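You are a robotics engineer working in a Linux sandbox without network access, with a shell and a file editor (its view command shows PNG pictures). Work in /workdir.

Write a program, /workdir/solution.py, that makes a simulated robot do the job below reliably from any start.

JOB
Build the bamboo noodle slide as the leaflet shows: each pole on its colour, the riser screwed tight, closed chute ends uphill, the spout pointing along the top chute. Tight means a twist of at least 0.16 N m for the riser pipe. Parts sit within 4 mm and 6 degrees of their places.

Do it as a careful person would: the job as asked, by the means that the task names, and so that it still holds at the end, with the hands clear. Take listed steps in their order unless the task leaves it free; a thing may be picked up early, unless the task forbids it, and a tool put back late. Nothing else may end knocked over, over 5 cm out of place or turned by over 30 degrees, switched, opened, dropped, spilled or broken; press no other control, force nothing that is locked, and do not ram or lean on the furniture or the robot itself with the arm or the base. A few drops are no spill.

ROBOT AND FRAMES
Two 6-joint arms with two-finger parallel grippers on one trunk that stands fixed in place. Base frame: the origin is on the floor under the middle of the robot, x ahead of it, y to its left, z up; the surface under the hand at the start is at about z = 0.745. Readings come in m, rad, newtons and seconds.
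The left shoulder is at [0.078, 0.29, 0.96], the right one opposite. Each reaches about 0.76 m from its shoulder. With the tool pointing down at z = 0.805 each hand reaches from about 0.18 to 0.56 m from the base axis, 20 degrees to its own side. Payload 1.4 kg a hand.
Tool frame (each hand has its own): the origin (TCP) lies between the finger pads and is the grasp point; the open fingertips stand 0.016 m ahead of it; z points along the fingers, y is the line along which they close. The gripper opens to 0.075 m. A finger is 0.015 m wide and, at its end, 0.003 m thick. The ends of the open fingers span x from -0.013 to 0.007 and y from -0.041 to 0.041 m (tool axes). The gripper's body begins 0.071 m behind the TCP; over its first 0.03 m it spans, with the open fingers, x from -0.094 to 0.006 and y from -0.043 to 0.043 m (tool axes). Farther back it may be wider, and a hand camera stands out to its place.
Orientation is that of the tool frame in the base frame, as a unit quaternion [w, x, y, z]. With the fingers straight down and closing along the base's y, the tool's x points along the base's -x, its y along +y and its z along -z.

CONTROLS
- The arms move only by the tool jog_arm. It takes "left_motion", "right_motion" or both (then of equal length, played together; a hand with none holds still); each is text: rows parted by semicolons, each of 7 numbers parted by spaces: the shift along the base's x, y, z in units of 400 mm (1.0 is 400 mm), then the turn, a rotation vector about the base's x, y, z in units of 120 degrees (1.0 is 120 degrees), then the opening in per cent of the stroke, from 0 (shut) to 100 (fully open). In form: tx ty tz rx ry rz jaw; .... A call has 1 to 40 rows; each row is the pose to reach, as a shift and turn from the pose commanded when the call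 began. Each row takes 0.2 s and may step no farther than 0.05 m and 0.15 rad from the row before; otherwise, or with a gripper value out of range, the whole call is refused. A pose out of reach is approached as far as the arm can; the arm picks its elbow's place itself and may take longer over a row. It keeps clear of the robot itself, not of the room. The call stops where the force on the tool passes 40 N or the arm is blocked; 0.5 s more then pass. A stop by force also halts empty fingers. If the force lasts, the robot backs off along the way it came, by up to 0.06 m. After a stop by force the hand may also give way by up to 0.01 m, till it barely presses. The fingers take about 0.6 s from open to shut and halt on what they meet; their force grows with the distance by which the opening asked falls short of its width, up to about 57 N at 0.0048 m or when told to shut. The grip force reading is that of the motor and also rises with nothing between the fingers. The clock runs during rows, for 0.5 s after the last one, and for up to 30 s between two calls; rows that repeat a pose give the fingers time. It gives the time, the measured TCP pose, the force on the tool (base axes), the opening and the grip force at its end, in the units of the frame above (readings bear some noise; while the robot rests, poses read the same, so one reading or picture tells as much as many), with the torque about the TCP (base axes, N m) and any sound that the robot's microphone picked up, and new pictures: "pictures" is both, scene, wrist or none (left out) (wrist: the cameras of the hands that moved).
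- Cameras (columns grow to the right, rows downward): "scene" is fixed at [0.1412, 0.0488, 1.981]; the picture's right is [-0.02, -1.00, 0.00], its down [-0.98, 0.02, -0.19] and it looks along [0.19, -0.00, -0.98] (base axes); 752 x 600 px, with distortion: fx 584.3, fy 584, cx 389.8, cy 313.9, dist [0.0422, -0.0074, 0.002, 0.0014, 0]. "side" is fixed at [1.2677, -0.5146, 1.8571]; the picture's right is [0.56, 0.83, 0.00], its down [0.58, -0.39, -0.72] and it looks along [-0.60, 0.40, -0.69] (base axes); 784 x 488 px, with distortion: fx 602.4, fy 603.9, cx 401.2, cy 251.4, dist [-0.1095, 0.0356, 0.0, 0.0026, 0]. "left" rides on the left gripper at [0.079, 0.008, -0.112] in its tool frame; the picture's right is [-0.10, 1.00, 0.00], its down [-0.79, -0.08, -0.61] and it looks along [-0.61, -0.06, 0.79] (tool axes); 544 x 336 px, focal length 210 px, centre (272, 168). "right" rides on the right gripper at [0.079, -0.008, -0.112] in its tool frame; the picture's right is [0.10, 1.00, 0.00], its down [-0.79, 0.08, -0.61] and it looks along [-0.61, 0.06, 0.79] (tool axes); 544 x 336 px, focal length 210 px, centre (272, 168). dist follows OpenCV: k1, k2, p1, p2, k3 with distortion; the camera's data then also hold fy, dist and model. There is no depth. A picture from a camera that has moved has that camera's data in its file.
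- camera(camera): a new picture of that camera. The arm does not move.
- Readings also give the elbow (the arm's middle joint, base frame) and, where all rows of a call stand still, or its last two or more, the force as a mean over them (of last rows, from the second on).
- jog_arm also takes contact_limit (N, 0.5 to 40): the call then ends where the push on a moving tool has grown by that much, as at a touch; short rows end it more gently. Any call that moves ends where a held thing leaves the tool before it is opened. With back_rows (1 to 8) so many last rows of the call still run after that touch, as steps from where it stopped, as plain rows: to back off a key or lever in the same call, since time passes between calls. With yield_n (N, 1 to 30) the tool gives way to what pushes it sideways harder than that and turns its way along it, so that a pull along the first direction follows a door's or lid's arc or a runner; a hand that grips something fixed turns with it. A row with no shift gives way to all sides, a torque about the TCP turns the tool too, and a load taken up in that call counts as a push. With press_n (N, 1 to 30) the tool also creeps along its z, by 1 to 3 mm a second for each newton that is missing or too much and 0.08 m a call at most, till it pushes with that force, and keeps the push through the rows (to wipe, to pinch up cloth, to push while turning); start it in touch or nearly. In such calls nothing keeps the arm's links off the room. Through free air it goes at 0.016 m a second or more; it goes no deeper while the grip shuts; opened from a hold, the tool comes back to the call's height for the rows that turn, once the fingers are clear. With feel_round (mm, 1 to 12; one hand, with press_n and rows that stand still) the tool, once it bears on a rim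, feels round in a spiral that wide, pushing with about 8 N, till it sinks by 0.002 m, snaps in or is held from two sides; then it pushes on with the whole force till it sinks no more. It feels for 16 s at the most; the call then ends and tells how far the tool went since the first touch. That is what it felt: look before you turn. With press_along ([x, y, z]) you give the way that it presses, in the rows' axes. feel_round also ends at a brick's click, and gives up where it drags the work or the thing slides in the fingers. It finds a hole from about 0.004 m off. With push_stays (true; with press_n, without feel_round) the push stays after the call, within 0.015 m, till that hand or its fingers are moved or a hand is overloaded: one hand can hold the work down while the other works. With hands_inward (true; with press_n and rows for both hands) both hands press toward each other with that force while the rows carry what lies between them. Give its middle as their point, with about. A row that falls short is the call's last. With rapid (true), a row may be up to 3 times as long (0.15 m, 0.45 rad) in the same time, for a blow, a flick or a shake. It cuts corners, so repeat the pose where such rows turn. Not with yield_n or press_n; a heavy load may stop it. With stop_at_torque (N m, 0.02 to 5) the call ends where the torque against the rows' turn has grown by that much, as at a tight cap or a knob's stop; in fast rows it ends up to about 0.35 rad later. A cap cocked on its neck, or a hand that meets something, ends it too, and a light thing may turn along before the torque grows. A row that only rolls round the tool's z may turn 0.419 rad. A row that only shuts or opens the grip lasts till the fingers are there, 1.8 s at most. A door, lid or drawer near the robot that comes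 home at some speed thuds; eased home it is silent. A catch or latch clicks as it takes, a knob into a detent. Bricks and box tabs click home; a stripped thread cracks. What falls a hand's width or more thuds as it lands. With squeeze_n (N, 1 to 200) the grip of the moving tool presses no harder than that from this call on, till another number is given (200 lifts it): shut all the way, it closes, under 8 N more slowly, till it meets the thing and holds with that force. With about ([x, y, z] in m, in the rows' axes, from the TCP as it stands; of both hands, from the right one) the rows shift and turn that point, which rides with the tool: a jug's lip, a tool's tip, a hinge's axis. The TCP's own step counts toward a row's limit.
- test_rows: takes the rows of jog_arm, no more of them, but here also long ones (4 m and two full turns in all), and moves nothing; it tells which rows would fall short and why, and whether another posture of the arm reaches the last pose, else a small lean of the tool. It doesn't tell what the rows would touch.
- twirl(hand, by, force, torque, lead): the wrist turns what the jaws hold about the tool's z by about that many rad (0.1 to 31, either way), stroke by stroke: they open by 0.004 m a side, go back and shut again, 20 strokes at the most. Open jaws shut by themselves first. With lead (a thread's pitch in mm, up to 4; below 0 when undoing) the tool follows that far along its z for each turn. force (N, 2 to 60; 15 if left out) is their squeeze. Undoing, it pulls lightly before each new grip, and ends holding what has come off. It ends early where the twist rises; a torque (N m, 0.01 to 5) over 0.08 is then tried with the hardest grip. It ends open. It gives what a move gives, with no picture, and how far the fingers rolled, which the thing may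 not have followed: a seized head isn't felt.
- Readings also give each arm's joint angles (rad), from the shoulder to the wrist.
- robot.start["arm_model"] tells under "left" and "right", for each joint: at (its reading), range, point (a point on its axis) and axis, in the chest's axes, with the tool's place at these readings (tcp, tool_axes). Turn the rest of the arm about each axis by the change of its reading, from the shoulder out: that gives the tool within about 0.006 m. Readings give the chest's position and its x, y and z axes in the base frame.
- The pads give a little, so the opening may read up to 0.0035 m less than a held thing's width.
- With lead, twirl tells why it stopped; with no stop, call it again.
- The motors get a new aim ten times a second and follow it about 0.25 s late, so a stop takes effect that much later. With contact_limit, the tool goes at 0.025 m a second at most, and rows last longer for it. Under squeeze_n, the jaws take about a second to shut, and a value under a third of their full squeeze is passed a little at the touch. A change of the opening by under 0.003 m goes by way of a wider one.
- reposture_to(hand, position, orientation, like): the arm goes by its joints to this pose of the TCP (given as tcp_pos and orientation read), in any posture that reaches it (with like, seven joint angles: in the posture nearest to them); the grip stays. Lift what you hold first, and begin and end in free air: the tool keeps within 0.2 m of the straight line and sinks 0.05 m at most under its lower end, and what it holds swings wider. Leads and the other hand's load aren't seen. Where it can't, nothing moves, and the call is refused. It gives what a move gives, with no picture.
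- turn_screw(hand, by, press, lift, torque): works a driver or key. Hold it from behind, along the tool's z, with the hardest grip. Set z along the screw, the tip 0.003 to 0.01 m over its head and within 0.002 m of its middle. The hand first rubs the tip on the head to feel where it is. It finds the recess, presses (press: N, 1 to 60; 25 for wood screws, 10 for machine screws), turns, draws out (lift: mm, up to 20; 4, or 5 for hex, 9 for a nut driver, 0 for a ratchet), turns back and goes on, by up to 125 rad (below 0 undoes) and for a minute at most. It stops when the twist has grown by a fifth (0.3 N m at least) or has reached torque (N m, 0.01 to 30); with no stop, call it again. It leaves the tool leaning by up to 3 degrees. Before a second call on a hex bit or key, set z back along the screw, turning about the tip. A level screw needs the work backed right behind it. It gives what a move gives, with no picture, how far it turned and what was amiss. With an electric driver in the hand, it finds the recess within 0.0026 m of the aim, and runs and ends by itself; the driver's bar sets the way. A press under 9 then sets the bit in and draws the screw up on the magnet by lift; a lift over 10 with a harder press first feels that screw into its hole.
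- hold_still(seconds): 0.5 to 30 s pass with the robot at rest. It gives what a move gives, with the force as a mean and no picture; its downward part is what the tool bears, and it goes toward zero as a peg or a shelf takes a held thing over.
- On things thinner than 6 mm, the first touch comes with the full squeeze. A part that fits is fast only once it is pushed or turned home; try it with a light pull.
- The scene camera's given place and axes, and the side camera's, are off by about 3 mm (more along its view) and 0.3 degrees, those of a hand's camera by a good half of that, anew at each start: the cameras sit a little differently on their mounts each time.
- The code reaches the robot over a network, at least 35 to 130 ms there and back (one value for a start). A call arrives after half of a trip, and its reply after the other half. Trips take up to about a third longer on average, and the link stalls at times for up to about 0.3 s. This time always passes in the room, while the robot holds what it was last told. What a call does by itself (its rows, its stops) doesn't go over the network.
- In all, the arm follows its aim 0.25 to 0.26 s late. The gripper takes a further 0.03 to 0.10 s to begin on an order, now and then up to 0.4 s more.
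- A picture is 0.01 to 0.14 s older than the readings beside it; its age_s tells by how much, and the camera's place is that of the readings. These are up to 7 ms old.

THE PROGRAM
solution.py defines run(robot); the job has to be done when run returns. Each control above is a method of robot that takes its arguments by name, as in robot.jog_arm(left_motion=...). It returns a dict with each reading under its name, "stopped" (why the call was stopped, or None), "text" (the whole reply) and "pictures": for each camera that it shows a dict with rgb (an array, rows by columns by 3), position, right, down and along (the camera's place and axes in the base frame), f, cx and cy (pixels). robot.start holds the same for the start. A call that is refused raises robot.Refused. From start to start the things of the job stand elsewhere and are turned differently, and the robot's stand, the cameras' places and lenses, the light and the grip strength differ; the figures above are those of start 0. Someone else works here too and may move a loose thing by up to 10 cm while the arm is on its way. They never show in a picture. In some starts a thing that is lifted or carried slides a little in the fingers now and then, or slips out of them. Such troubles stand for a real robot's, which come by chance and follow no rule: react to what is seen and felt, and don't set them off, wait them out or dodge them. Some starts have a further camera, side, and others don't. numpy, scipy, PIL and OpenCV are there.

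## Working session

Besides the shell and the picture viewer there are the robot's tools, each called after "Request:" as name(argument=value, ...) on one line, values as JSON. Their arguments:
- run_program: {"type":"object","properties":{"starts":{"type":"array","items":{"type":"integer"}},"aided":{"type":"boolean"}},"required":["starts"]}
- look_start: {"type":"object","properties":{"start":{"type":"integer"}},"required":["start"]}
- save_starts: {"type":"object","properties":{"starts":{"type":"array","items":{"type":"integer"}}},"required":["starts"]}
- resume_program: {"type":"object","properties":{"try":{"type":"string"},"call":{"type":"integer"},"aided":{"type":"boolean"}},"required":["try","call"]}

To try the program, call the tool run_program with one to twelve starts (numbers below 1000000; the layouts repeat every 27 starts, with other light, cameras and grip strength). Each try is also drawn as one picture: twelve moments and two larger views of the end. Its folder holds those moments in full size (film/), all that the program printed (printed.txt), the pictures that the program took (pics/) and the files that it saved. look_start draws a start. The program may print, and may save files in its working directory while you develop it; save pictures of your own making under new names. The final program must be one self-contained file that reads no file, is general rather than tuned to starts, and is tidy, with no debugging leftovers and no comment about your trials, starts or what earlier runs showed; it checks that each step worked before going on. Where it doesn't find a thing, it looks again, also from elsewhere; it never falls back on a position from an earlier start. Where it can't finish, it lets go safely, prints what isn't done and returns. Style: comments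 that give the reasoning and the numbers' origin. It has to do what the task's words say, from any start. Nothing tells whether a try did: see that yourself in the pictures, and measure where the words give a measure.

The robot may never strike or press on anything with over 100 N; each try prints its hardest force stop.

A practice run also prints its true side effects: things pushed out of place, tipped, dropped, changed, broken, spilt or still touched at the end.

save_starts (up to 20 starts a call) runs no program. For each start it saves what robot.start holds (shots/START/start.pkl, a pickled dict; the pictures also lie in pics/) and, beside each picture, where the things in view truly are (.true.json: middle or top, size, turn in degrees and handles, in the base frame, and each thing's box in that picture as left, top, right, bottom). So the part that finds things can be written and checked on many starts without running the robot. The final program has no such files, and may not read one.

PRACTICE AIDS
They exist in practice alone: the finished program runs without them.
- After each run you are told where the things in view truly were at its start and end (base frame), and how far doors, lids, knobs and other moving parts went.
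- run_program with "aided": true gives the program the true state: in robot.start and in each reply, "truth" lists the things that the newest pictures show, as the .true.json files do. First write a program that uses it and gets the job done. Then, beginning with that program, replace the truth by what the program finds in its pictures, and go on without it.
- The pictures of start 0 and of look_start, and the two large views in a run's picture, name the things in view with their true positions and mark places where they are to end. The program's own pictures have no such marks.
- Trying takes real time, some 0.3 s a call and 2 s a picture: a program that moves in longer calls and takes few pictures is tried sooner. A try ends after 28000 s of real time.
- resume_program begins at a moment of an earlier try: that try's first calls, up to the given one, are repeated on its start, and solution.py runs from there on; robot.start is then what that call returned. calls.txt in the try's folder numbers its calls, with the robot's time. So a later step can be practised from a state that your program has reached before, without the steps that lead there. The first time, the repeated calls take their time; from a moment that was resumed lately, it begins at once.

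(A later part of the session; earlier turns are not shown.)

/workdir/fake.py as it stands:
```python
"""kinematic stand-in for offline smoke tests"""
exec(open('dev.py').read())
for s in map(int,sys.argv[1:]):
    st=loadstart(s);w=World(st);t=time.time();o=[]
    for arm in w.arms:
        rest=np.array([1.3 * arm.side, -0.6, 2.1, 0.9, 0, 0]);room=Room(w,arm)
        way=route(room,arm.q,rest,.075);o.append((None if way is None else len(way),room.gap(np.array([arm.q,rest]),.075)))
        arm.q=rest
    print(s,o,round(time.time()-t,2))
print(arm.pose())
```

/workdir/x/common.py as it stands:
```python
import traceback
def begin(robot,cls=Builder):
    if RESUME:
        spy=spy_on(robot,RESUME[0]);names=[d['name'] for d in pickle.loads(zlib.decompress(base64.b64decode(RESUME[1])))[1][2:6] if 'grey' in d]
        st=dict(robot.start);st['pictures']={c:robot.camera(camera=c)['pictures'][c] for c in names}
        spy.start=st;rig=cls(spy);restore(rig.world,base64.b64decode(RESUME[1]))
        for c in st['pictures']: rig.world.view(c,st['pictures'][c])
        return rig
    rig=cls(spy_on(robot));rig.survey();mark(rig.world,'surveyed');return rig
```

View /workdir/v/m.png

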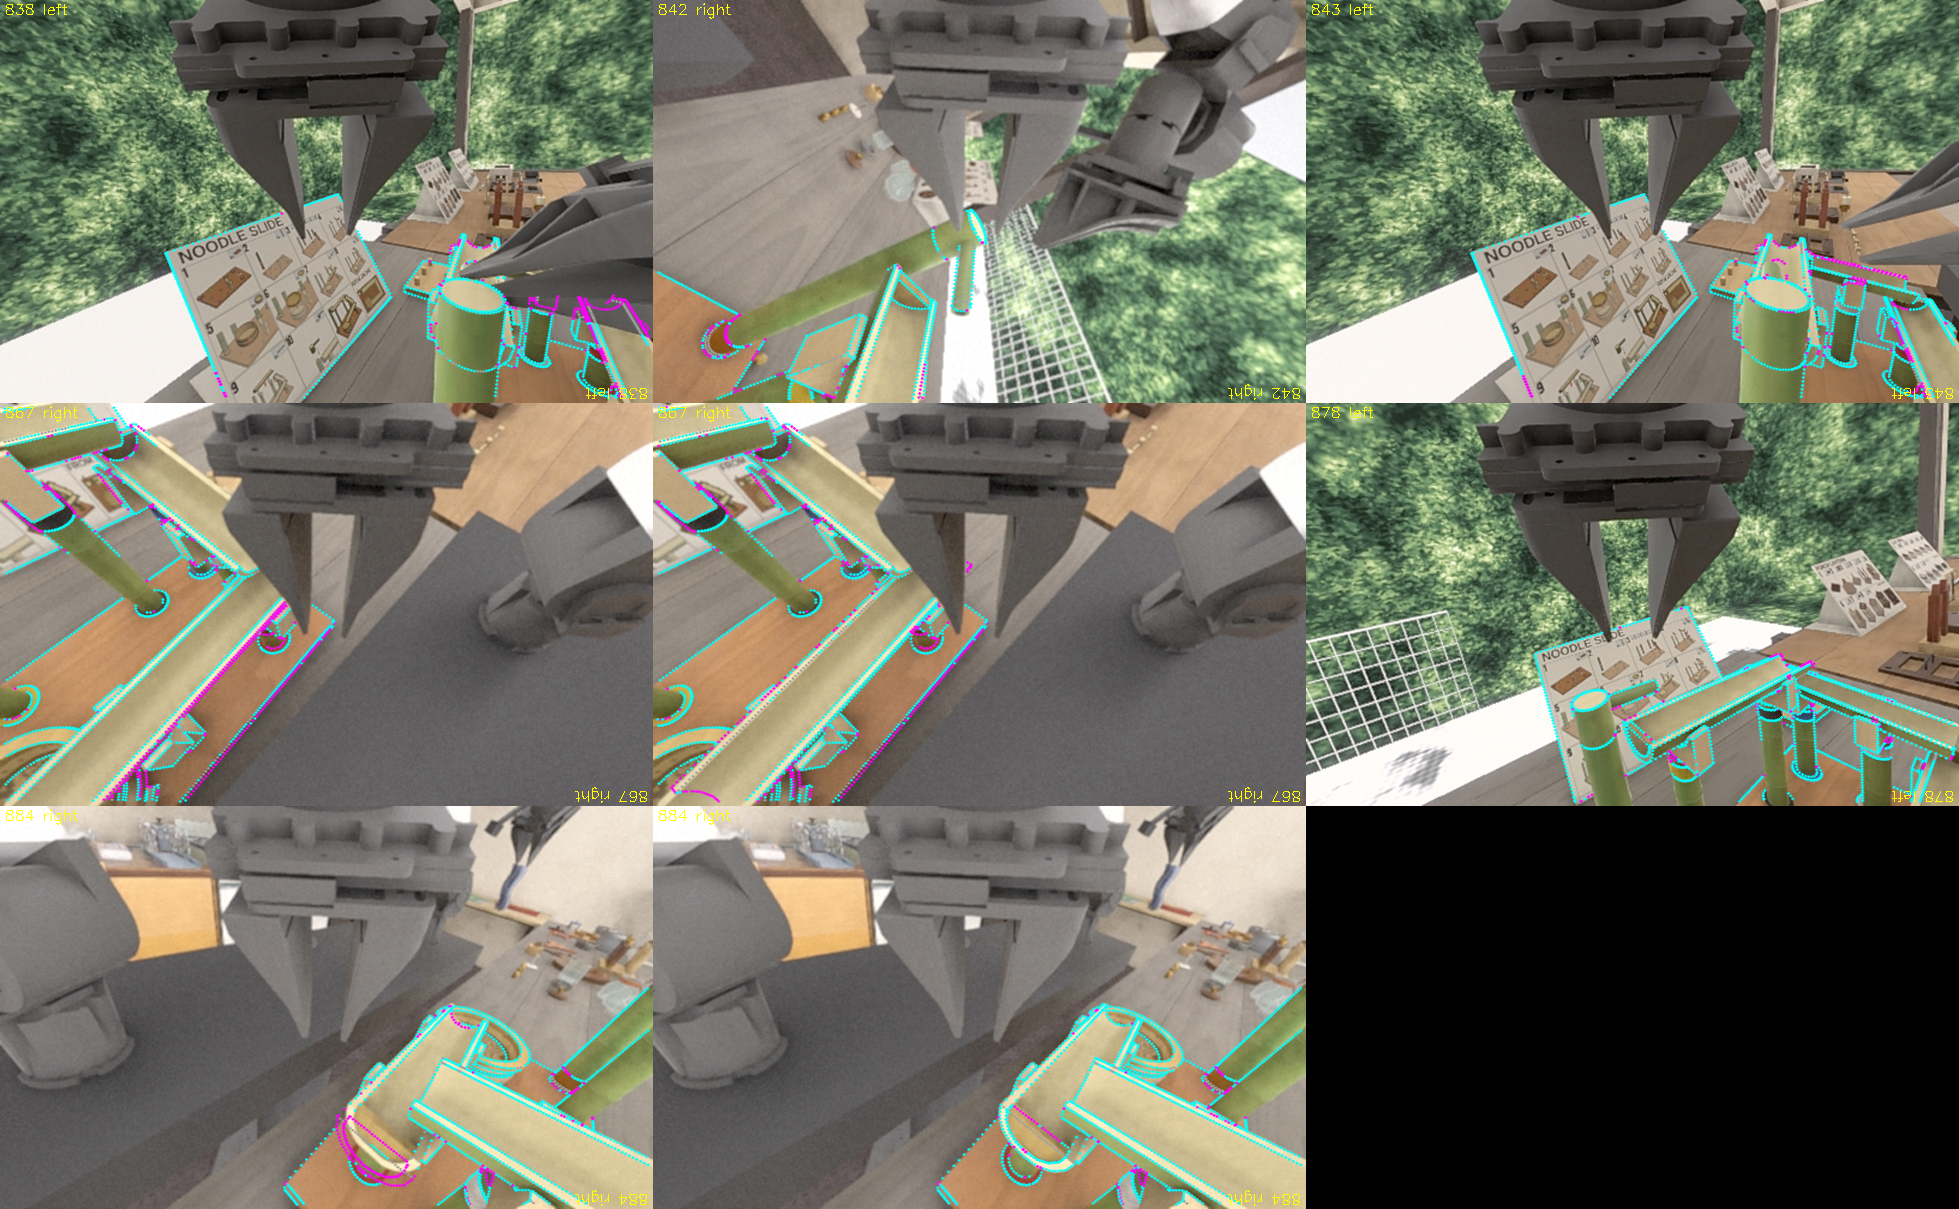

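```bash
cd /workdir && grep -E "RESULT (fork|short)|FINAL (short|med)" runs/023_start53/log.txt | cut -c1-130; grep -E "RESULT (fork|short)|FINAL (fork)" runs/023_start47/log.txt | cut -c1-130; awk '/PLAN short/{p=1} /PLAN long/{p=0} p' runs/023_start53/log.txt | cut -c1-130 | head -20; cat m/40_sight.py | sed -n 90,213p
```

```text
[428 812s] RESULT fork site [-0.7243  0.0729 -0.2451] [-0.0018  0.1282  0.2313] [171.8621 212.    ] True
[469 873s] RESULT fork site [-0.3844  0.1543  0.3136] [0.1682 0.1752 0.1442] [108.2391 160.    ] True
[507 932s] RESULT fork site [-0.0891 -0.4913  0.286 ] [-0.1286  0.0735  0.1222] [117.0968 161.    ] True
[548 992s] RESULT fork site [ 0.2263 -0.5846  0.1968] [ 0.002   0.1783 -0.169 ] [128.7944 176.    ] True
[585 1050s] RESULT fork site [ 0.2338 -0.0362 -0.0305] [ 0.044  -0.2734 -0.0746] [115.9389 164.    ] True
[725 1282s] RESULT short chute site [ 1.4976 -0.5694  0.6797] [-1.5732 -0.0909 -0.3803] [376.7466 488.    ] True
[1005 1826s] FINAL medium chute [-1.  -0.6  0.6] [0.7 0.4 0.3]
[1005 1826s] FINAL short chute [ 2.6 -0.8  0.3] [-0.3  0.1 -1.2]
[417 750s] RESULT fork site [-0.4109  0.2108  0.004 ] [-0.249  -0.1501  0.2434] [174.4149 206.    ] True
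[452 806s] RESULT fork site [-0.2274  0.398  -0.187 ] [0.3127 0.0649 0.1446] [143.615 183.   ] True
[489 867s] RESULT fork site [-0.0241  0.2005 -0.12  ] [-0.0153  0.3853 -3.2113] [138.6147 171.    ] True
[527 928s] RESULT fork site [ 0.3297 -0.219   0.3152] [-0.3931  0.0471  0.5864] [123.2492 152.    ] True
[566 991s] RESULT fork site [-0.3523  0.1299 -0.8124] [0.9588 0.1426 0.4659] [122.9524 140.    ] True
[708 1235s] RESULT short chute site [ 0.5827 -1.2598  0.6627] [-0.4222 -0.0248 -0.1319] [304.6046 414.    ] True
[898 1507s] FINAL fork [-0.4  0.3  0.1] [-0.   0.1  0.4]
[898 1507s] FINAL fork [-0.5  0.   0.1] [0.1 0.  0.3]
[898 1507s] FINAL fork [0.7 0.  0.1] [-0.2  0.1 -3.2]
[898 1507s] FINAL fork [-0.1 -0.3  0.2] [-0.1  0.2  0.5]
[898 1507s] FINAL fork [ 0.2 -0.1 -0. ] [0.1 0.1 0.6]
[696 1236s] PLAN short chute left direct 0.76 [-0.0108 -0.      0.0223] [-0.5    0.    -0.866] 0.052
[698 1241s] pregrasp short chute [136.3163 151.    ] [-0.0003  0.      0.0001  0.0009 -0.0008  0.0002]
[702 1247s] at [ 0.0007  0.0003  0.0005 -0.0042 -0.0005 -0.0009] [-0.3 -0.2  0.7]
[703 1249s] shut 0.0508 0.052 [-0.41 -0.58  1.59]
[705 1252s] load short chute [-0.0014 -0.0001 -0.0003 -0.0016 -0.0012 -0.001 ] [ 93.7517 119.    ] 0.0508
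[705 1252s] then direct 0.11
[710 1263s] load short chute [ 0.0007 -0.     -0.0013  0.0036 -0.0002 -0.0028] [178.4928 250.    ] 0.0508
[711 1266s] watch 14 [0.0007] 0.0009
[715 1272s] load short chute [ 0.0005 -0.0001 -0.0013 -0.0055  0.0007  0.0028] [276.1568 379.    ] 0.0508
[719 1275s]  step [0.9641 0.3949 2.2473]
[720 1276s]  step [-0.675   0.5618  2.7946]
[720 1276s] hover [0.1891 0.0297] [0.472  0.4017 0.3515]
[725 1282s] RESULT short chute site [ 1.4976 -0.5694  0.6797] [-1.5732 -0.0909 -0.3803] [376.7466 488.    ] True
[730 1296s] inspect []
[730 1296s] MARK cycle
[730 1296s] chutes inf [5.0632]
    def at(self, uv):
        k = np.flatnonzero((self.hi >= uv.min(0)).all(1) & (self.lo <= uv.max(0)).all(1))
        u, v = uv.astype(np.float32).T[:, :, None]
        i, j = np.nonzero((u >= self.lo[k, 0]) & (u <= self.hi[k, 0]) & (v >= self.lo[k, 1]) & (v <= self.hi[k, 1]))
        return self.nearest(uv, i, k[j])

    def image(self, step):
        """The same for every step-th pixel of the whole picture."""
        w, h = (self.view.size + step - 1) // step
        lo = np.ceil(self.lo / step).clip(0, [w, h]).astype(int)
        span = np.maximum(np.floor(self.hi / step).clip(-1, [w - 1, h - 1]).astype(int) - lo + 1, 0)
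        count = span.prod(1)
        j = np.repeat(np.arange(len(lo)), count)
        row, column = np.divmod(np.arange(len(j)) - (np.cumsum(count) - count)[j], span[j, 0])
        v, u = grid(np.arange(h), np.arange(w))
        found = self.nearest(np.c_[u, v] * float(step), (lo[j, 1] + row) * w + lo[j, 0] + column, j)
        return [a.reshape(h, w) for a in found]


class Trace:
    """The visible edges of one shape in one view, and the picture's edges that may be theirs.

    Its seven unknowns are the shape's twist in the camera's frame and a swelling of its outline,
    which bloom and blur cause and which must not pass for a change of distance."""

    SPACING = 3.0

    def __init__(self, rays, me, shape, T):
        self.view = view = rays.view
        T = inv(view.T) @ T
        facing = (shape.normals @ inv(T)[:3, 3] > shape.levels)[shape.sides]
        ends = apply(T, shape.points)[shape.edges[(facing[:, 0] != facing[:, 1]) | (facing[:, 0] & shape.sharp)]]
        a, b = ends[:, 0], ends[:, 1]
        steps = norm(np.cross(a, b)) / np.maximum((a[:, 2] + b[:, 2]) / 2, 0.04) ** 2 * view.f[0] / self.SPACING
        steps = np.minimum(steps, 150) * (np.maximum(a[:, 2], b[:, 2]) > 0.02)
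        total = np.cumsum(steps)
        marks = np.arange(0.5, steps.sum())
        k = np.searchsorted(total, marks)
        P = b[k] + (a[k] - b[k]) * ((total[k] - marks) / steps[k])[:, None]
        inside = view.shows(P)
        P, k = P[inside], k[inside]
        self.count = len(P)
        if not self.count:
            return
        uv = view.pixels(P)
        n = unit(view.pixels(P + 1e-4 * unit(b[k] - a[k])) - uv)[:, ::-1] * [-1, 1]
        beside = uv + n * np.array([-0.15, 0.15, -1.6, 1.6])[:, None, None]
        depth, paint, owner = (x.reshape(4, -1) for x in rays.at(beside.reshape(-1, 2)))
        mine = owner == me
        masked = (paint == ROBOT) & ~mine & (depth < P[:, 2] + 0.01)
        ok = (depth[:2].min(0) > P[:, 2] - 0.0015) & mine[:2].any(0) & ~masked.any(0)
        P, self.uv, self.n, self.paint, mine = P[ok], uv[ok], n[ok], paint[2:, ok], mine[:, ok]
        self.count = len(P)
        if not self.count:
            return
        # A crease between faces of one colour may be lit alike on both sides: its lack proves nothing.
        self.telling = self.paint[0] != self.paint[1]
        g = np.c_[self.n * view.f / P[:, 2:], -(self.n * view.f * P[:, :2]).sum(1) / P[:, 2] ** 2]
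        self.J = np.c_[g, np.cross(P, g), mine[0] * 1.0 - mine[1]]
        # Noise of half a pixel, and the models are good to about half a millimetre.
        self.weight = np.where(self.telling, 1, 0.4) / (0.5 ** 2 + (0.0005 * view.f[0] / P[:, 2]) ** 2)
        # What all edges of a thing share does not average out.
        middle = P.mean(0)
        A = adjoint(shift(*middle))
        self.floor = np.diag([0.0] * 6 + [0.25 ** 2])
        self.floor[:6, :6] = A @ spread([0.0002 + 0.12 * middle[2] / view.f[0]] * 3, [0.0015] * 3) @ A.T

    def scan(self, reach):
        """Finds the three best edges across each point that have the right colours on both sides."""
        self.reach = reach
        t = np.arange(-2 * math.ceil(reach) - 5, 2 * math.ceil(reach) + 6) / 2
        line = self.uv[:, None] + self.n[:, None] * t[:, None]
        aside = self.n[:, None, ::-1] * [1, -1]
        colour = sum(sample(self.view.rgb, line + aside * s) for s in (-1, 0, 1)) / 3
        slope = norm(colour[:, 5:-3] - colour[:, 3:-5])
        before, here, after = slope[:, :-2], slope[:, 1:-1], slope[:, 2:]
        tint = self.view.tint(colour)
        fit = ((0.08 + 0.92 * likeness(tint[:, 1:-9], self.paint[0][:, None]))
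               * (0.08 + 0.92 * likeness(tint[:, 9:-1], self.paint[1][:, None])))
        sharp = np.clip((here / (colour[:, 5:-5].mean(2) + 25) - 0.03) / 0.13, 0, 1)
        score = sharp * fit * ((here >= before) & (here > after))
        best = np.argsort(-score * np.exp(-(t[5:-5] / reach) ** 2 / 2), 1)[:, :3]
        offset = t[5:-5] + 0.25 * (before - after) / np.minimum(before - 2 * here + after, -1e-6)
        self.score = np.take_along_axis(score, best, 1)
        self.offset = np.take_along_axis(offset, best, 1).clip(-99, 99)

    def equations(self, y, blur):
        pull = self.score / (1 + ((self.offset - (self.J @ y)[:, None]) / blur) ** 2) ** 2
        target = (pull * self.offset).sum(1) / (pull.sum(1) + 1e-9)
        weighted = self.J.T * (pull.max(1) * self.weight / max(1, blur))
        return weighted @ self.J, weighted @ target

    def hits(self, moves):
        """From 0 to 1, whether each point lies on an edge once it is moved by so many pixels."""
        close = np.exp(-((self.offset - moves[..., None]) / 1.3) ** 2)
        return (np.minimum(2.5 * self.score, 1) * close).max(-1) * self.telling

    def confirmed(self, y):
        """How many points that ought to show as edges do, and how many there are."""
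        return self.hits(self.J @ y).sum(), self.telling.sum()


def align(traces, jacobians, P, taken, reach):
    """One round of fitting: from the prior covariance P and the step taken so far to the whole step.

    Returns that step, the loss of covariance, and each trace's own seven unknowns."""
    A = np.vstack([np.pad(J, ((0, 1), (0, 0))) for J in jacobians])
    blocks = [slice(k, k + 7) for k in range(0, len(A), 7)]
    S = A @ P @ A.T
    for trace, b in zip(traces, blocks):
        S[b, b] += trace.floor
        doubt = np.sqrt(((trace.J @ S[b, b]) * trace.J).sum(1).mean())
        trace.scan(np.clip(2.5 * doubt + 1, 2, reach))
    before, y, H, g = A @ taken, np.zeros(len(A)), np.zeros_like(S), np.zeros(len(A))
    for share in (0.6, 0.45, 0.33, 0.24, 0.17, 0.12, 0.1):
        for trace, b in zip(traces, blocks):
            H[b, b], g[b] = trace.equations(y[b], max(share * trace.reach, 0.9))
        M = np.eye(len(A)) + H @ S
        k = np.linalg.solve(M, g + H @ before)
        y = S @ k - before
    AP = A @ P
    return AP.T @ k, AP.T @ np.linalg.solve(M, H) @ AP, [y[b] for b in blocks]
```

```bash
cd /workdir && awk '/PLAN spout/{c++} c>=1' runs/023_start47/log.txt | awk '/\[7[6-9]|\[8/' | grep -vE "MARK|step|inspect|FINAL|audit|examine" | cut -c1-130 | head -40; echo; grep -B3 -A3 "straight move" runs/023_start58/log.txt | cut -c1-160; echo; grep -B22 "strainer does not" runs/023_start34/log.txt | grep -vE "step|hover" | cut -c1-130
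```

```text
[79 185s] hover [-0.0505 -0.0166] [0.5076 0.7809 0.4624]
[80 187s]  first [ 0.9724 -1.7711  6.2192] [0.2 0.1 1.1]
[85 193s] RESULT riser site [-0.1759 -1.7342  6.5364] [-0.3632  0.0244  0.0001] [287.7929 329.    ] True
[496 890s] pregrasp fork [84.2512 87.    ] [ 0.0001  0.0005 -0.0001  0.0031 -0.0016  0.0026]
[761 1321s] RESULT long chute site [1.1313 0.1733 0.5777] [ 0.0777  0.1996 -0.0891] [261.5214 322.    ] True
[767 1335s] PLAN spout left direct 1.44 [ 0.035  -0.0085  0.029 ] [-0.0862  0.7071 -0.7018] 0.012
[769 1344s] pregrasp spout [ 88.3475 108.    ] [ 0.0004  0.0011  0.0001 -0.001   0.0004 -0.0208]
[773 1350s] at [-0.0005  0.0002  0.0013  0.0008  0.0014 -0.0002] [-6.3  9.4  2.5]
[774 1352s] shut 0.0116 0.012 [0.13 0.58 0.72]
[776 1354s] load spout [ 0.0006  0.0001 -0.0012 -0.0098  0.0062 -0.0307] [43.1793 60.    ] 0.0116
[776 1354s] then direct 0.13
[780 1360s] load spout [ 0.0008  0.0003 -0.002  -0.0062  0.0169 -0.0317] [ 78.2003 101.    ] 0.0116
[781 1362s] watch 14 [0.0011] 0.0013
[785 1370s] load spout [ 0.0005  0.0002 -0.0007 -0.017   0.0044 -0.0322] [60.4367 76.    ] 0.0116
[791 1375s] hover [-0.042  -0.1442] [0.6512 0.5162 0.4976]
[792 1377s]  first [ 0.4002  1.1386 12.5982] [-1.2  0.7  4. ]
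[795 1379s] load spout [ 0.0011  0.0002 -0.0008 -0.0227 -0.012  -0.0348] [66.1183 84.    ] 0.0113
[802 1385s] hover [-0.0554 -0.3546] [0.6504 0.5144 0.5287]
[803 1387s]  first [ 0.0211  1.6545 13.9793] [-0.5  0.1  2.3]
[806 1389s] load spout [ 0.0012  0.0002 -0.0007 -0.0235 -0.0137 -0.0347] [67.0924 82.    ] 0.0113
[811 1393s] hover [0.013  0.0949] [0.5826 0.4721 0.4477]
[812 1395s]  first [-0.6689  1.343  13.0443] [-2.1  0.3  4.6]
[815 1397s] load spout [ 0.001   0.0002 -0.0004 -0.0236 -0.0141 -0.0349] [68.192 84.   ] 0.0113
[821 1402s] hover [ 0.0133 -0.1802] [0.6077 0.4904 0.4961]
[822 1404s]  first [-0.1675  0.7308 12.0716] [-0.5  1.1  3.8]
[825 1406s] load spout [ 0.001   0.0001 -0.0004 -0.0227 -0.017  -0.0353] [67.0553 84.    ] 0.0113
[830 1410s] hover [-0.1016  0.4702] [0.5755 0.4543 0.4146]
[831 1412s]  first [-0.2081  0.9228 12.4489] [-3.7  0.1  4.8]
[832 1414s] TROUBLE the spout does not go in
[834 1414s] then direct 0.13
[838 1416s] load spout [ 0.0009  0.0002 -0.0006 -0.0205 -0.013  -0.0363] [66.5318 93.    ] 0.0113
[839 1418s] watch 14 [0.001] 0.0013
[842 1421s] load spout [ 0.0007  0.0002 -0.0007 -0.0095 -0.0036 -0.0328] [71.1477 93.    ] 0.0113
[847 1425s] hover [ 0.0851 -0.2665] [0.5727 0.4658 0.3983]
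[848 1427s]  first [-0.1581  0.7414 12.3437] [-1.9  0.   3.9]
[851 1429s] load spout [ 0.0008  0.0002 -0.0006 -0.0013 -0.003  -0.0305] [69.4875 89.    ] 0.0113
[856 1433s] hover [-0.0359  0.109 ] [0.6061 0.4763 0.4455]
[857 1435s]  first [ 0.2384 -0.767   3.9097] [1.5 0.7 1.8]
[860 1437s] load spout [ 0.0008  0.0002 -0.0005  0.0024 -0.0016 -0.0299] [44.0681 62.    ] 0.0113
[860 1437s]  down [-0.1278  0.0572  0.2461] [-0.2  0.3  3.5]

[741 1300s]  step [-0.7864  0.3565  4.6842]
[742 1301s]  step [-0.8036  0.5685  1.5472]
[742 1301s] hover [0.1374 0.2939] [0.4788 0.4408 0.4288]
[744 1303s] TROUBLE a straight move is out of the left arm's reach

[749 1319s] inspect ['blue pole 3/10']
[749 1319s] MARK cycle

[662 1180s]  down [-0.1102 -0.2916  3.4945] [-2.5  4.  13.9]
[665 1183s] load strainer [-0.0052 -0.0004 -0.0015 -0.0765  0.0049 -0.0034] [198.3336 265.    ] 0.0102
[671 1189s]  first [-0.2834 -0.5025  3.5311] [-1.8  1.2  9.6]
[674 1190s] load strainer [-0.0052 -0.0003 -0.0016 -0.0775  0.0065 -0.0038] [211.6346 267.    ] 0.0102
[674 1190s]  down [ 0.1867 -0.701   4.0918] [-1.7  3.2 11.4]
[677 1193s] load strainer [-0.0053 -0.0004 -0.0016 -0.0791  0.0053 -0.0035] [195.4983 263.    ] 0.0102
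[683 1199s]  first [ 1.6873 -2.4143  4.6999] [-1.7  0.   6.7]
[686 1200s] load strainer [-0.0053 -0.0004 -0.0016 -0.0806  0.0065 -0.0038] [204.485 266.   ] 0.0102
[686 1200s]  down [ 2.0558 -4.6786  4.8873] [-1.7  2.5 10.7]
[689 1203s] load strainer [-0.0054 -0.0005 -0.0015 -0.0816  0.0043 -0.0032] [196.8893 264.    ] 0.0102
[697 1211s]  first [ 3.7142 -2.0209  5.2495] [-1.1  0.4  5.7]
[698 1213s] TROUBLE the strainer does not go in
```

```bash
cd /workdir && cat m/30_belief.py | sed -n 1,94p; cat m/80_screw.py; cat dry.py | head -30; wc -l fake.py
```

```text
# ------------------------------------------------------------------------------------------ belief

class Belief:
    """The joint covariance of all small errors; each node keeps its own best values."""

    def __init__(self):
        self.P = np.zeros((0, 0))
        self.nodes = []

    def enrol(self, node, covariance):
        n, k = len(self.P), len(covariance)
        self.P = np.pad(self.P, (0, k))
        self.P[n:, n:] = covariance
        self.nodes.append(node)
        return slice(n, n + k)

    def correct(self, step):
        for node in self.nodes:
            node.correct(step[node.index])


class Body:
    """A thing or a camera, with its pose T in its parent's frame (None: the base frame)."""

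    def __init__(self, belief, name, kind=None):
        self.belief, self.name, self.kind = belief, name, kind
        self.index = belief.enrol(self, np.zeros((6, 6)))
        self.parent, self.T = None, None       # T is None as long as the thing is not found
        self.site = None                       # the site that it was put into
        self.lost_at = None                    # where it went missing, till it has been searched for there
        self.ends_seen = 0.0                   # for a chute: the evidence for which end is the closed one

    def put(self, parent, T, covariance):
        """Starts afresh from this pose in the base frame; the covariance is in the body's frame."""
        self.parent, self.T = parent, T if parent is None else inv(parent.pose()) @ T
        P = self.belief.P
        P[self.index, :] = P[:, self.index] = 0
        P[self.index, self.index] = covariance

    def lay(self, T, slide, swing):
        """Starts afresh from a pose in which it lies on a level surface."""
        self.put(None, T, np.zeros((6, 6)))
        self.loosen(self.lying(slide, swing))

    def lose(self):
        self.lost_at = self.middle()
        self.parent = self.T = self.site = None

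    def loosen(self, covariance):
        self.belief.P[self.index, self.index] += covariance

    def correct(self, step):
        if self.T is not None and step.any():
            self.T = self.T @ twist(step * [1, 1, 1, 1, 1, self.kind is None or self.kind.period > 0])

    def pose(self):
        return self.T if self.parent is None else self.parent.pose() @ self.T

    def middle(self):
        return apply(self.pose(), self.kind.shape.middle)

    def root(self):
        """The lowest of the things that it is stacked on."""
        return self.parent.root() if isinstance(self.parent, Body) and self.T is not None else self

    def on_root(self):
        return np.eye(4) if self.root() is self else self.parent.on_root() @ self.T

    def jacobian(self):
        """How the state moves the body, as a twist about the base frame's origin."""
        J = np.zeros((6, len(self.belief.P))) if self.parent is None else self.parent.jacobian()
        J[:, self.index] += adjoint(self.pose())
        return J

    def own(self, covariance, frame):
        """A covariance about the given frame, expressed in the body's own."""
        A = adjoint(inv(self.pose()) @ frame)
        return A @ covariance @ A.T

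    def lying(self, slide, swing):
        """Covariance of a thing that rests on a level surface."""
        return self.own(spread(slide, slide, 0.0003, 0.004, 0.004, swing), shift(*self.middle()))

    def wobble(self):
        """Covariance of what a touch does to it: a part rocks in its seat, the board slides."""
        return spread(0.0005, 0.0005, 0.0001, 0.008, 0.008, 0.0) if self.parent else self.lying(0.0005, 0.002)


# --------------------------------------------------------------------------------------------- arm

# The chain of robot.start["arm_model"]: each joint's axis and its place on the link before.
AXES = (2, 1, 1, 1, 0, 2)
LINKS = [shift(), shift(0.02), shift(z=0.264), shift(-0.06, 0, 0.245), shift(z=0.074), shift()]
TOOL = shift(0.044, 0, 0.1663)
# ---------------------------------------------------------------------------------------- screwing

def widest_sweep(world, axis):
    """The arm and the grip with which the riser can be turned farthest in one go, and the headings
    between which."""
    kind, yaws, body = world.riser.kind, degrees(-170, 170, 5), hand_balls(0.0)[FINGER_COUNT:]
    grips = [g for g in kind.grips if gaps(kind.solids, apply(g.T, body[:, :3]), body[:, 3]).min() > 0.012]
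    best = 0, None, None, None
    for arm in world.arms:
        q, ok = arm.solve(axis @ turn(2, yaws)[:, None] @ np.array([g.T for g in grips]), 0.25)
        ok[ok] = Room(world, arm, [world.riser], alone=True).gap(q[ok], grips[0].opening) > 0.015
        for grip, column in zip(grips, ok.T):
            run = max(np.split(np.arange(len(yaws)), np.flatnonzero(np.diff(column)) + 1), key=lambda k: column[k].sum())
            if column[run].sum() > best[0]:
                best = len(run), arm, grip, yaws[run[[-1, 0]]]
    if best[0] < 10:
        raise Trouble("no hand can turn the riser")
    return best[1:]


class Wrench:
    """Screws the riser onto its stud, stroke by stroke, gripping it from the side.

    The pads slip on the cane at about 0.01 N m for each newton of squeeze, so the squeeze limits the
    twist like a torque wrench. The full 57 N would drag the loose board round."""

    LIGHT, FIRM, FIRMEST = 10, 30, 45
    TIGHT = 0.2                                # the task's 0.16 N m and the error of the mean reading

    def __init__(self, hands, site):
        self.hands, self.world, self.site, self.riser = hands, hands.world, site, hands.world.riser
        self.arm, self.grip, self.sweep = widest_sweep(self.world, shift(z=self.height()) @ site.pose())
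        self.other = self.world.other(self.arm)
        say('sweep', self.arm.name, self.grip.T[2, 3], np.arccos(-self.grip.T[2, 2]) / DEG, self.sweep / DEG)

    def height(self):
        return self.site.miss(self.riser)[2, 3]

    def tool(self, yaw, drop=0.0):
        return shift(z=self.height() - drop) @ self.site.pose() @ turn(2, yaw) @ self.grip.T

    def swing(self, to, drop=0.0):
        """Takes the hand round the riser to this heading."""
        arm, shares = self.arm, np.linspace(0, 1, 25)[1:]
        now = heading(inv(self.site.pose()) @ arm.links(arm.aimed)[6] @ inv(self.grip.T))
        q = arm.solve(self.tool(now + shares * (to - now), shares * drop))[0]
        self.hands.jog(arm, paced(arm, np.vstack([arm.aimed, q]), 0.05))

    def stroke(self, stops, squeeze, drop=0.0):
        """Turns clockwise from the first of these headings through the others and gives the torque at
        each. Without squeeze the jaws stay open, and the torque is the joints' own friction."""
        hands, arm, board, torques = self.hands, self.arm, self.world.board, []
        self.swing(stops[0])
        hands.settle(arm, self.tool(stops[0]), 0.0015)
        if squeeze:
            hands.jaws(arm, 0.0, squeeze_n=squeeze)
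            if abs(arm.width - self.grip.width) > 0.004:
                raise Trouble("the riser does not lie well in the fingers")
        for yaw in stops[1:]:
            self.swing(yaw, drop)
            torques.append(arm.moment[2])
        hands.jaws(arm, self.grip.opening)
        self.riser.loosen(spread(0.0002, 0.0002, 0.001, 0.003, 0.003, 0))
        board.loosen(board.wobble())
        views = hands.look(arm.name, self.other.name)
        if not (hands.confirm(board, views, board.lying(0.006, 0.03)) and hands.confirm(self.riser, views, 25 * self.riser.wobble())):
            raise Trouble("the riser is not where it should be")
        say('stroke', squeeze, arm.force, np.round(torques, 2), self.site.miss(self.riser)[:3, 3] * 1e3, board.T[:2, 3], heading(board.T), tally(self.riser, views))
        return np.array(torques)

    def tighten(self):
        squeeze, friction, turn_per_stroke, heights = self.FIRM, None, np.ptp(self.sweep), []
        # Tightening goes in eight short steps, each of which gives a reading.
        stops = self.sweep.mean() + np.linspace(0.5, -0.5, 9) * min(turn_per_stroke, 80 * DEG)
        # The thread is some 8 mm long, with a pitch of 2 mm: seven turns leave plenty to spare.
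        for _ in np.arange(0, 14 * PI, turn_per_stroke):
            self.stroke(self.sweep, self.LIGHT, 0.003)
            heights.append(self.height())
            # Heights can look 3 mm off, so a riser that has stopped sinking is tried as well.
            stalled = len(heights) > 3 and heights[-4] - heights[-1] < 0.0005
            if heights[-1] > (0.005 if stalled else 0.0018):
                continue
            if friction is None:
                friction = self.stroke(stops, 0)
            torque = (self.stroke(stops, squeeze) - friction)[2:].mean()
            say('torque', torque)
            if torque > self.TIGHT:
                # Seated on its flange it stands exactly on the stud's axis.
                self.riser.put(self.site.support, self.site.pose(), spread(0.0002, 0.0002, 0.0004, 0.002, 0.002, 0))
                self.site.tight = True
                return
            if torque > self.TIGHT / 2:
                squeeze = min(squeeze + 5, self.FIRMEST)
        raise Trouble("the riser does not come tight")

    def screw(self):
        hands, arm, middle = self.hands, self.arm, self.sweep.mean()
        hands.park(self.other)
        arm.opening = self.grip.opening
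        hands.travel(arm, arm.solve(self.tool(middle) @ shift(z=-BACK_OFF))[0])
        for back in (BACK_OFF / 2, 0):
            hands.look(arm.name)
            hands.step(arm, self.tool(middle) @ shift(z=-back))
        try:
            swept = [s for q in arm.solve(self.tool(np.linspace(*self.sweep, 9)))[0] for s in arm_solids(arm, q, arm.opening)]
            hands.watch(self.other, self.riser, self.site, swept)
            hands.look(arm.name, self.other.name)
            self.tighten()
        finally:
            hands.jaws(arm, self.grip.opening)
            self.swing(middle)
            hands.glide(arm, arm.pose() @ shift(z=-BACK_OFF))
"""dry run: perfect kinematics, no pictures"""
exec(open('/workdir/dev.py').read())
import traceback
orient=lambda *a:None
Wrench.tighten=lambda s:setattr(s.site,'tight',True)
class Fake:
    Refused=KeyError
    def __init__(s,st): s.start=st;s.n=0;s.clock=0;s.t0=time.time();s.tr=0;s.pics=0
    def put(s,*a): pass
class Blind:
    seen={}
class Dry(Builder):
    def look(s,*names): SPY.pics+=len(names);s.views=[Blind() for n in names];return s.views
    def jog(s,arm,postures,**o):
        assert np.isfinite(postures).all()
        SPY.n+=1;SPY.clock+=.7+.2*len(postures);arm.q=arm.aimed=np.array(postures[-1])
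        room=Room(s.world,arm)
        arm.width=arm.opening or (arm.grip.width if arm.load else getattr(s,'next_width',.022))
        return False
    def take(s,part,hold): s.next_width=hold.grip.width;super().take(part,hold)
    def release(s,arm,site,*a):
        p=arm.load;super().release(arm,site,*a);p.put(site.support,site.pose(),np.zeros((6,6)))
    def confirm(s,*a): return True
    def check_chutes(s): pass
    def relocate(s,*a): pass
    def hunt(s,p): raise Trouble('hunt')
for s in map(int,sys.argv[1:]):
    st=loadstart(s);SPY=Fake(st);b=Dry(SPY);w=b.world=layout(s);b.steps=w.steps=leaflet_steps(w);lines=[]
    def note(*a): lines.append(re.sub(r'(\d\.\d{4})\d+',r'\1',' '.join(map(str,a))))
    import builtins;P=builtins.print;print=lambda *a:None
10 fake.py
```

```bash
cd /workdir; ls; wc -l m/*; cat ed.py; cat build.py; cat final.py
```

```text
aid.py
build.py
bundle.py
cal.pkl
calls.py
chk.py
crop.py
dev.py
dims.py
dry.py
e.py
e1.py
e2.py
e3.py
e4.py
e5.py
e6.py
ed.py
fake.py
feas.py
final.py
hpar.pkl
k0.py
lf.py
lf2.py
lit.py
m
m_bak1
m_bak2
m_bak3
m_bak4
m_bak5
m_bak6
mc.py
mkw.py
mont.py
near.py
ov.py
pics
pre.py
qpar.pkl
rec.py
runs
shots
show.sh
shp0.py
sm.py
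solution.py
src
start0
stats.py
stiff.py
t.py
t2.py
t21.py
t_flip.py
t_fork.py
t_stiff.py
util.py
v
why.py
worlds.pkl
x
zoom.py
   155 m/10_geometry.py
   329 m/20_shapes.py
   268 m/30_belief.py
   213 m/40_sight.py
   137 m/50_world.py
    78 m/55_sites.py
   381 m/60_plan.py
   324 m/65_find.py
   141 m/70_rig.py
   189 m/72_lookout.py
   193 m/75_hands.py
   112 m/80_screw.py
   178 m/85_build.py
     8 m/90_run.py
  2706 total
def edit(f,*pairs):
    f='/workdir/m/'+[x for x in __import__('os').listdir('/workdir/m') if x.startswith(str(f))][0] if isinstance(f,int) else f
    s=open(f).read()
    for a,b in pairs:
        if isinstance(a,tuple):
            assert s.count(a[0])==1,(f,a,s.count(a[0]));i=s.index(a[0]);j=s.index(a[1],i) if a[1] else len(s);s=s[:i]+b+s[j:];continue
        assert s.count(a)==1,(f,a,s.count(a))
        s=s.replace(a,b)
    open(f,'w').write(s)
"""python3 build.py [tail.py [try call]]"""
import sys,glob,pickle,base64
src='\n\n'.join(open(f).read().rstrip('\n')+'\n' for f in sorted(glob.glob('/workdir/m/[1-9]*.py')))
if len(sys.argv)>1:
    src+='\n'+open('/workdir/rec.py').read()
    res=None
    if len(sys.argv)>2:
        f=open(sorted(glob.glob('/workdir/runs/'+sys.argv[2]+'*'))[0]+'/trace.pkl','rb')
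        while True:
            e=pickle.load(f)
            if e[0]=='look' and str(e[1])==sys.argv[3]: e=('mark',e[1],'look',e[4]);break
            if e[0]=='mark' and (str(e[1])==sys.argv[3] or e[2]==sys.argv[3]): break
        res=(e[1],base64.b64encode(e[3]).decode());print('resume at call',e[1],e[2])
    src+='\nRESUME=%r\n'%(res,)+open('/workdir/x/common.py').read()+open(sys.argv[1]).read()
open('/workdir/solution.py','w').write(src)
compile(src,'s','exec')
"""writes the final solution.py: the modules without the development lines"""
import glob,re
src='\n\n'.join(open(f).read().rstrip('\n')+'\n' for f in sorted(glob.glob('/workdir/m/[1-9]*.py')))
src='\n'.join(l for l in src.split('\n') if not re.match(r'\s*(say|mark)\(',l) and not l.endswith('#dev'))
compile(src,'s','exec');open('/workdir/solution.py','w').write(src);print(len(src.split('\n')),'lines')
```

```bash
cd /workdir; cat m/70_rig.py
```

```text
# ------------------------------------------------------------------------------------------ moving

class Trouble(Exception):
    """A step did not go as planned."""


class Halt(Trouble):
    """Things are not as they are believed to be, so that going on would do harm."""


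def paced(arm, postures, stride):
    """Rows along a fine row of postures. None is longer than its stride or than jog_arm allows."""
    T = arm.as_read(postures)
    rows = np.max([span(postures[:-1], postures[1:]) / stride, norm(np.diff(T[:, :3, 3], axis=0)) / 0.045,
                   norm(rotvec(T[1:] @ inv(T[:-1]))) / 0.13], 0)
    time = np.r_[0, np.cumsum(rows + 1e-9)]
    ticks = np.linspace(0, time[-1], math.ceil(time[-1]) + 1)[1:]
    return np.stack([np.interp(ticks, time, joint) for joint in postures.T], -1)


def viewpoints(world, arm, target, near, far, margin, extra=(), through=(), steep=-0.2, count=2000):
    """Postures in free air from which the hand's camera has the point in clear sight."""
    rng = np.random.default_rng(arm.camera.looks)
    x, y = target[:2] - arm.shoulder[:2, 3]
    tool = aim(math.atan2(y, x) + rng.uniform(-1.5, 1.5, count), rng.uniform(-0.7, 1.4, count),
               rng.uniform(-1.8, 1.8, count) * rng.uniform(0, 1, count))
    # The fingers fill the lower half of the picture.
    ray = unit(np.c_[rng.uniform(-0.6, 0.6, count), rng.uniform(-0.5, -0.2, count), np.ones(count)])
    ray = (tool @ arm.camera.T)[:, :3, :3] @ ray[..., None] * rng.uniform(near, far, (count, 1, 1))
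    eye = target - ray[..., 0]
    tool[:, :3, 3] = eye - tool[:, :3, :3] @ arm.camera.T[:3, 3]
    q, ok = arm.solve(tool, 0.15)
    ok &= unit(ray[..., 0])[:, 2] < -steep
    ok[ok] = Room(world, arm, extra=extra).gap(q[ok], arm.opening, load_balls(arm)) > margin
    line = eye[ok, None] + ray[ok, None, :, 0] * np.linspace(0.05, 0.9, 24)[:, None]
    return q[ok][gaps(Room(world, arm, through).opaque, line, 0.0).min(-1) > 0.002]


class Rig:
    """Moves the robot and takes its pictures, and keeps the world up to date with both."""

    def __init__(self, robot):
        self.robot, self.world = robot, World(robot.start)
        self.fixed = [name for name, camera in self.world.cameras.items() if camera.parent is None]
        self.views, self.stops = [], 0

    def shoot(self, name):
        return self.world.view(name, self.robot.camera(camera=name)["pictures"][name])

    def look(self, *names):
        self.views = [self.world.observe(self.shoot(name)) for name in names]
        return self.views

    def jog(self, arm, postures, **options):
        # The last row is repeated so that the arm is at rest when it is read.
        postures = np.vstack([postures, postures[-1:]])
        while len(postures):
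            here, poses = arm.as_read(arm.aimed), arm.as_read(postures[:40])
            turns = rotvec(poses @ inv(here))
            n = max(1, np.cumprod(norm(turns) < 2.6).sum())
            rows = np.c_[(poses[:n, :3, 3] - here[:3, 3]) / 0.4, turns[:n] / (120 * DEG),
                         np.full(n, 100 * arm.opening / STROKE)]
            text = ";".join(" ".join("%.6f" % value for value in row) for row in rows)
            reply = self.robot.jog_arm(**{arm.name + "_motion": text}, **options)
            self.world.read(reply)
            arm.aimed, postures = postures[n - 1], postures[n:]
            stop = reply["stopped"]
            if stop:
                arm.aimed = arm.q
            if arm.load and (arm.width < arm.grip.width / 2 - 0.002 or "left the tool" in (stop or "")):
                part, arm.load = arm.load, None
                part.lose()
                self.jaws(arm, arm.grip.opening)
                raise Trouble("the %s has left the fingers" % part.name)
            if stop:
                # All ways are planned to be free. One stop can be friction; three tell of something unseen.
                self.stops += 1
                raise (Trouble if self.stops < 3 else Halt)("the %s arm was stopped: %s" % (arm.name, stop))

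    def jaws(self, arm, opening, **options):
        arm.opening = min(opening, STROKE)
        self.jog(arm, [arm.aimed], **options)

    def ease(self, arm, q):
        self.jog(arm, paced(arm, np.linspace(arm.aimed, q, 9), 0.008))

    def glide(self, arm, T, stride=0.012, **options):
        """Moves the tool along a straight line."""
        start = arm.links(arm.aimed)[6]
        q, ok = arm.solve(np.array([between(start, T, share) for share in np.linspace(0, 1, 17)]), 0.0)
        if not ok[1:].all():
            raise Trouble("a straight move is out of the %s arm's reach" % arm.name)
        self.jog(arm, paced(arm, q, stride), **options)

    def step(self, arm, T):
        """Glides to T and adds to the command what friction has held the arm back by so far."""
        arm.aimed = arm.q
        self.glide(arm, T)

    def settle(self, arm, T, tolerance):
        for _ in range(3):
            there = math.dist(arm.pose()[:3, 3], T[:3, 3]) < tolerance and norm(rotvec(T @ inv(arm.pose()))) < 0.025
            # Friction reads as up to 12 N. Beyond that the hand touches something, and more steps would lean on it.
            if there or norm(arm.force) > 13:
                break
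            self.step(arm, T)

    def travel(self, arm, goal):
        """Moves to a posture by a way that keeps off everything; slowly where it is narrow."""
        room, load = Room(self.world, arm), load_balls(arm)
        opening = arm.width if arm.load else arm.opening
        way = route(room, arm.aimed, goal, opening, load)
        if way is None:
            raise Trouble("the %s arm finds no free way" % arm.name)
        rows = []
        for a, b in zip(way, way[1:]):
            fine = np.linspace(a, b, int(span(a, b) / 0.006) + 2)
            gap = minimum_filter1d(room.gap(fine, opening, load), 9)
            rows += list(paced(arm, fine, np.clip(1.2 * gap[1:], 0.012, 0.05))) + [b] * int(gap[-1] < 0.03)
        self.jog(arm, rows)

    def park(self, arm):
        """Folds the arm to its own side, out of the fixed cameras' sight of the bench."""
        rest = np.array([1.3 * arm.side, -0.6, 2.1, 0.9, 0, 0])
        if span(arm.aimed, rest) > 0.02:
            self.travel(arm, rest)

    def travel_to_any(self, arm, postures):
        for q in postures[:4]:
            if route(Room(self.world, arm), arm.aimed, q, arm.opening, load_balls(arm)) is not None:
                self.travel(arm, q)
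                return True
        return False

    def glance(self, arm, target, near=0.2, far=0.33, through=()):
        """Takes the hand's camera to a place near its present one from which it sees the point."""
        # Parts that are not known may lie anywhere on the bench.
        low = [block((0.15, -1, 0.6), (2, 1, TABLE_Z + 0.03))]
        q = viewpoints(self.world, arm, np.asarray(target, float), near, far, 0.035, low, through, steep=0.5)
        moved_there = self.travel_to_any(arm, q[np.argsort(span(arm.q, q))[::max(1, len(q) // 12)]][1:])
        return self.look(arm.name) if moved_there else []
```

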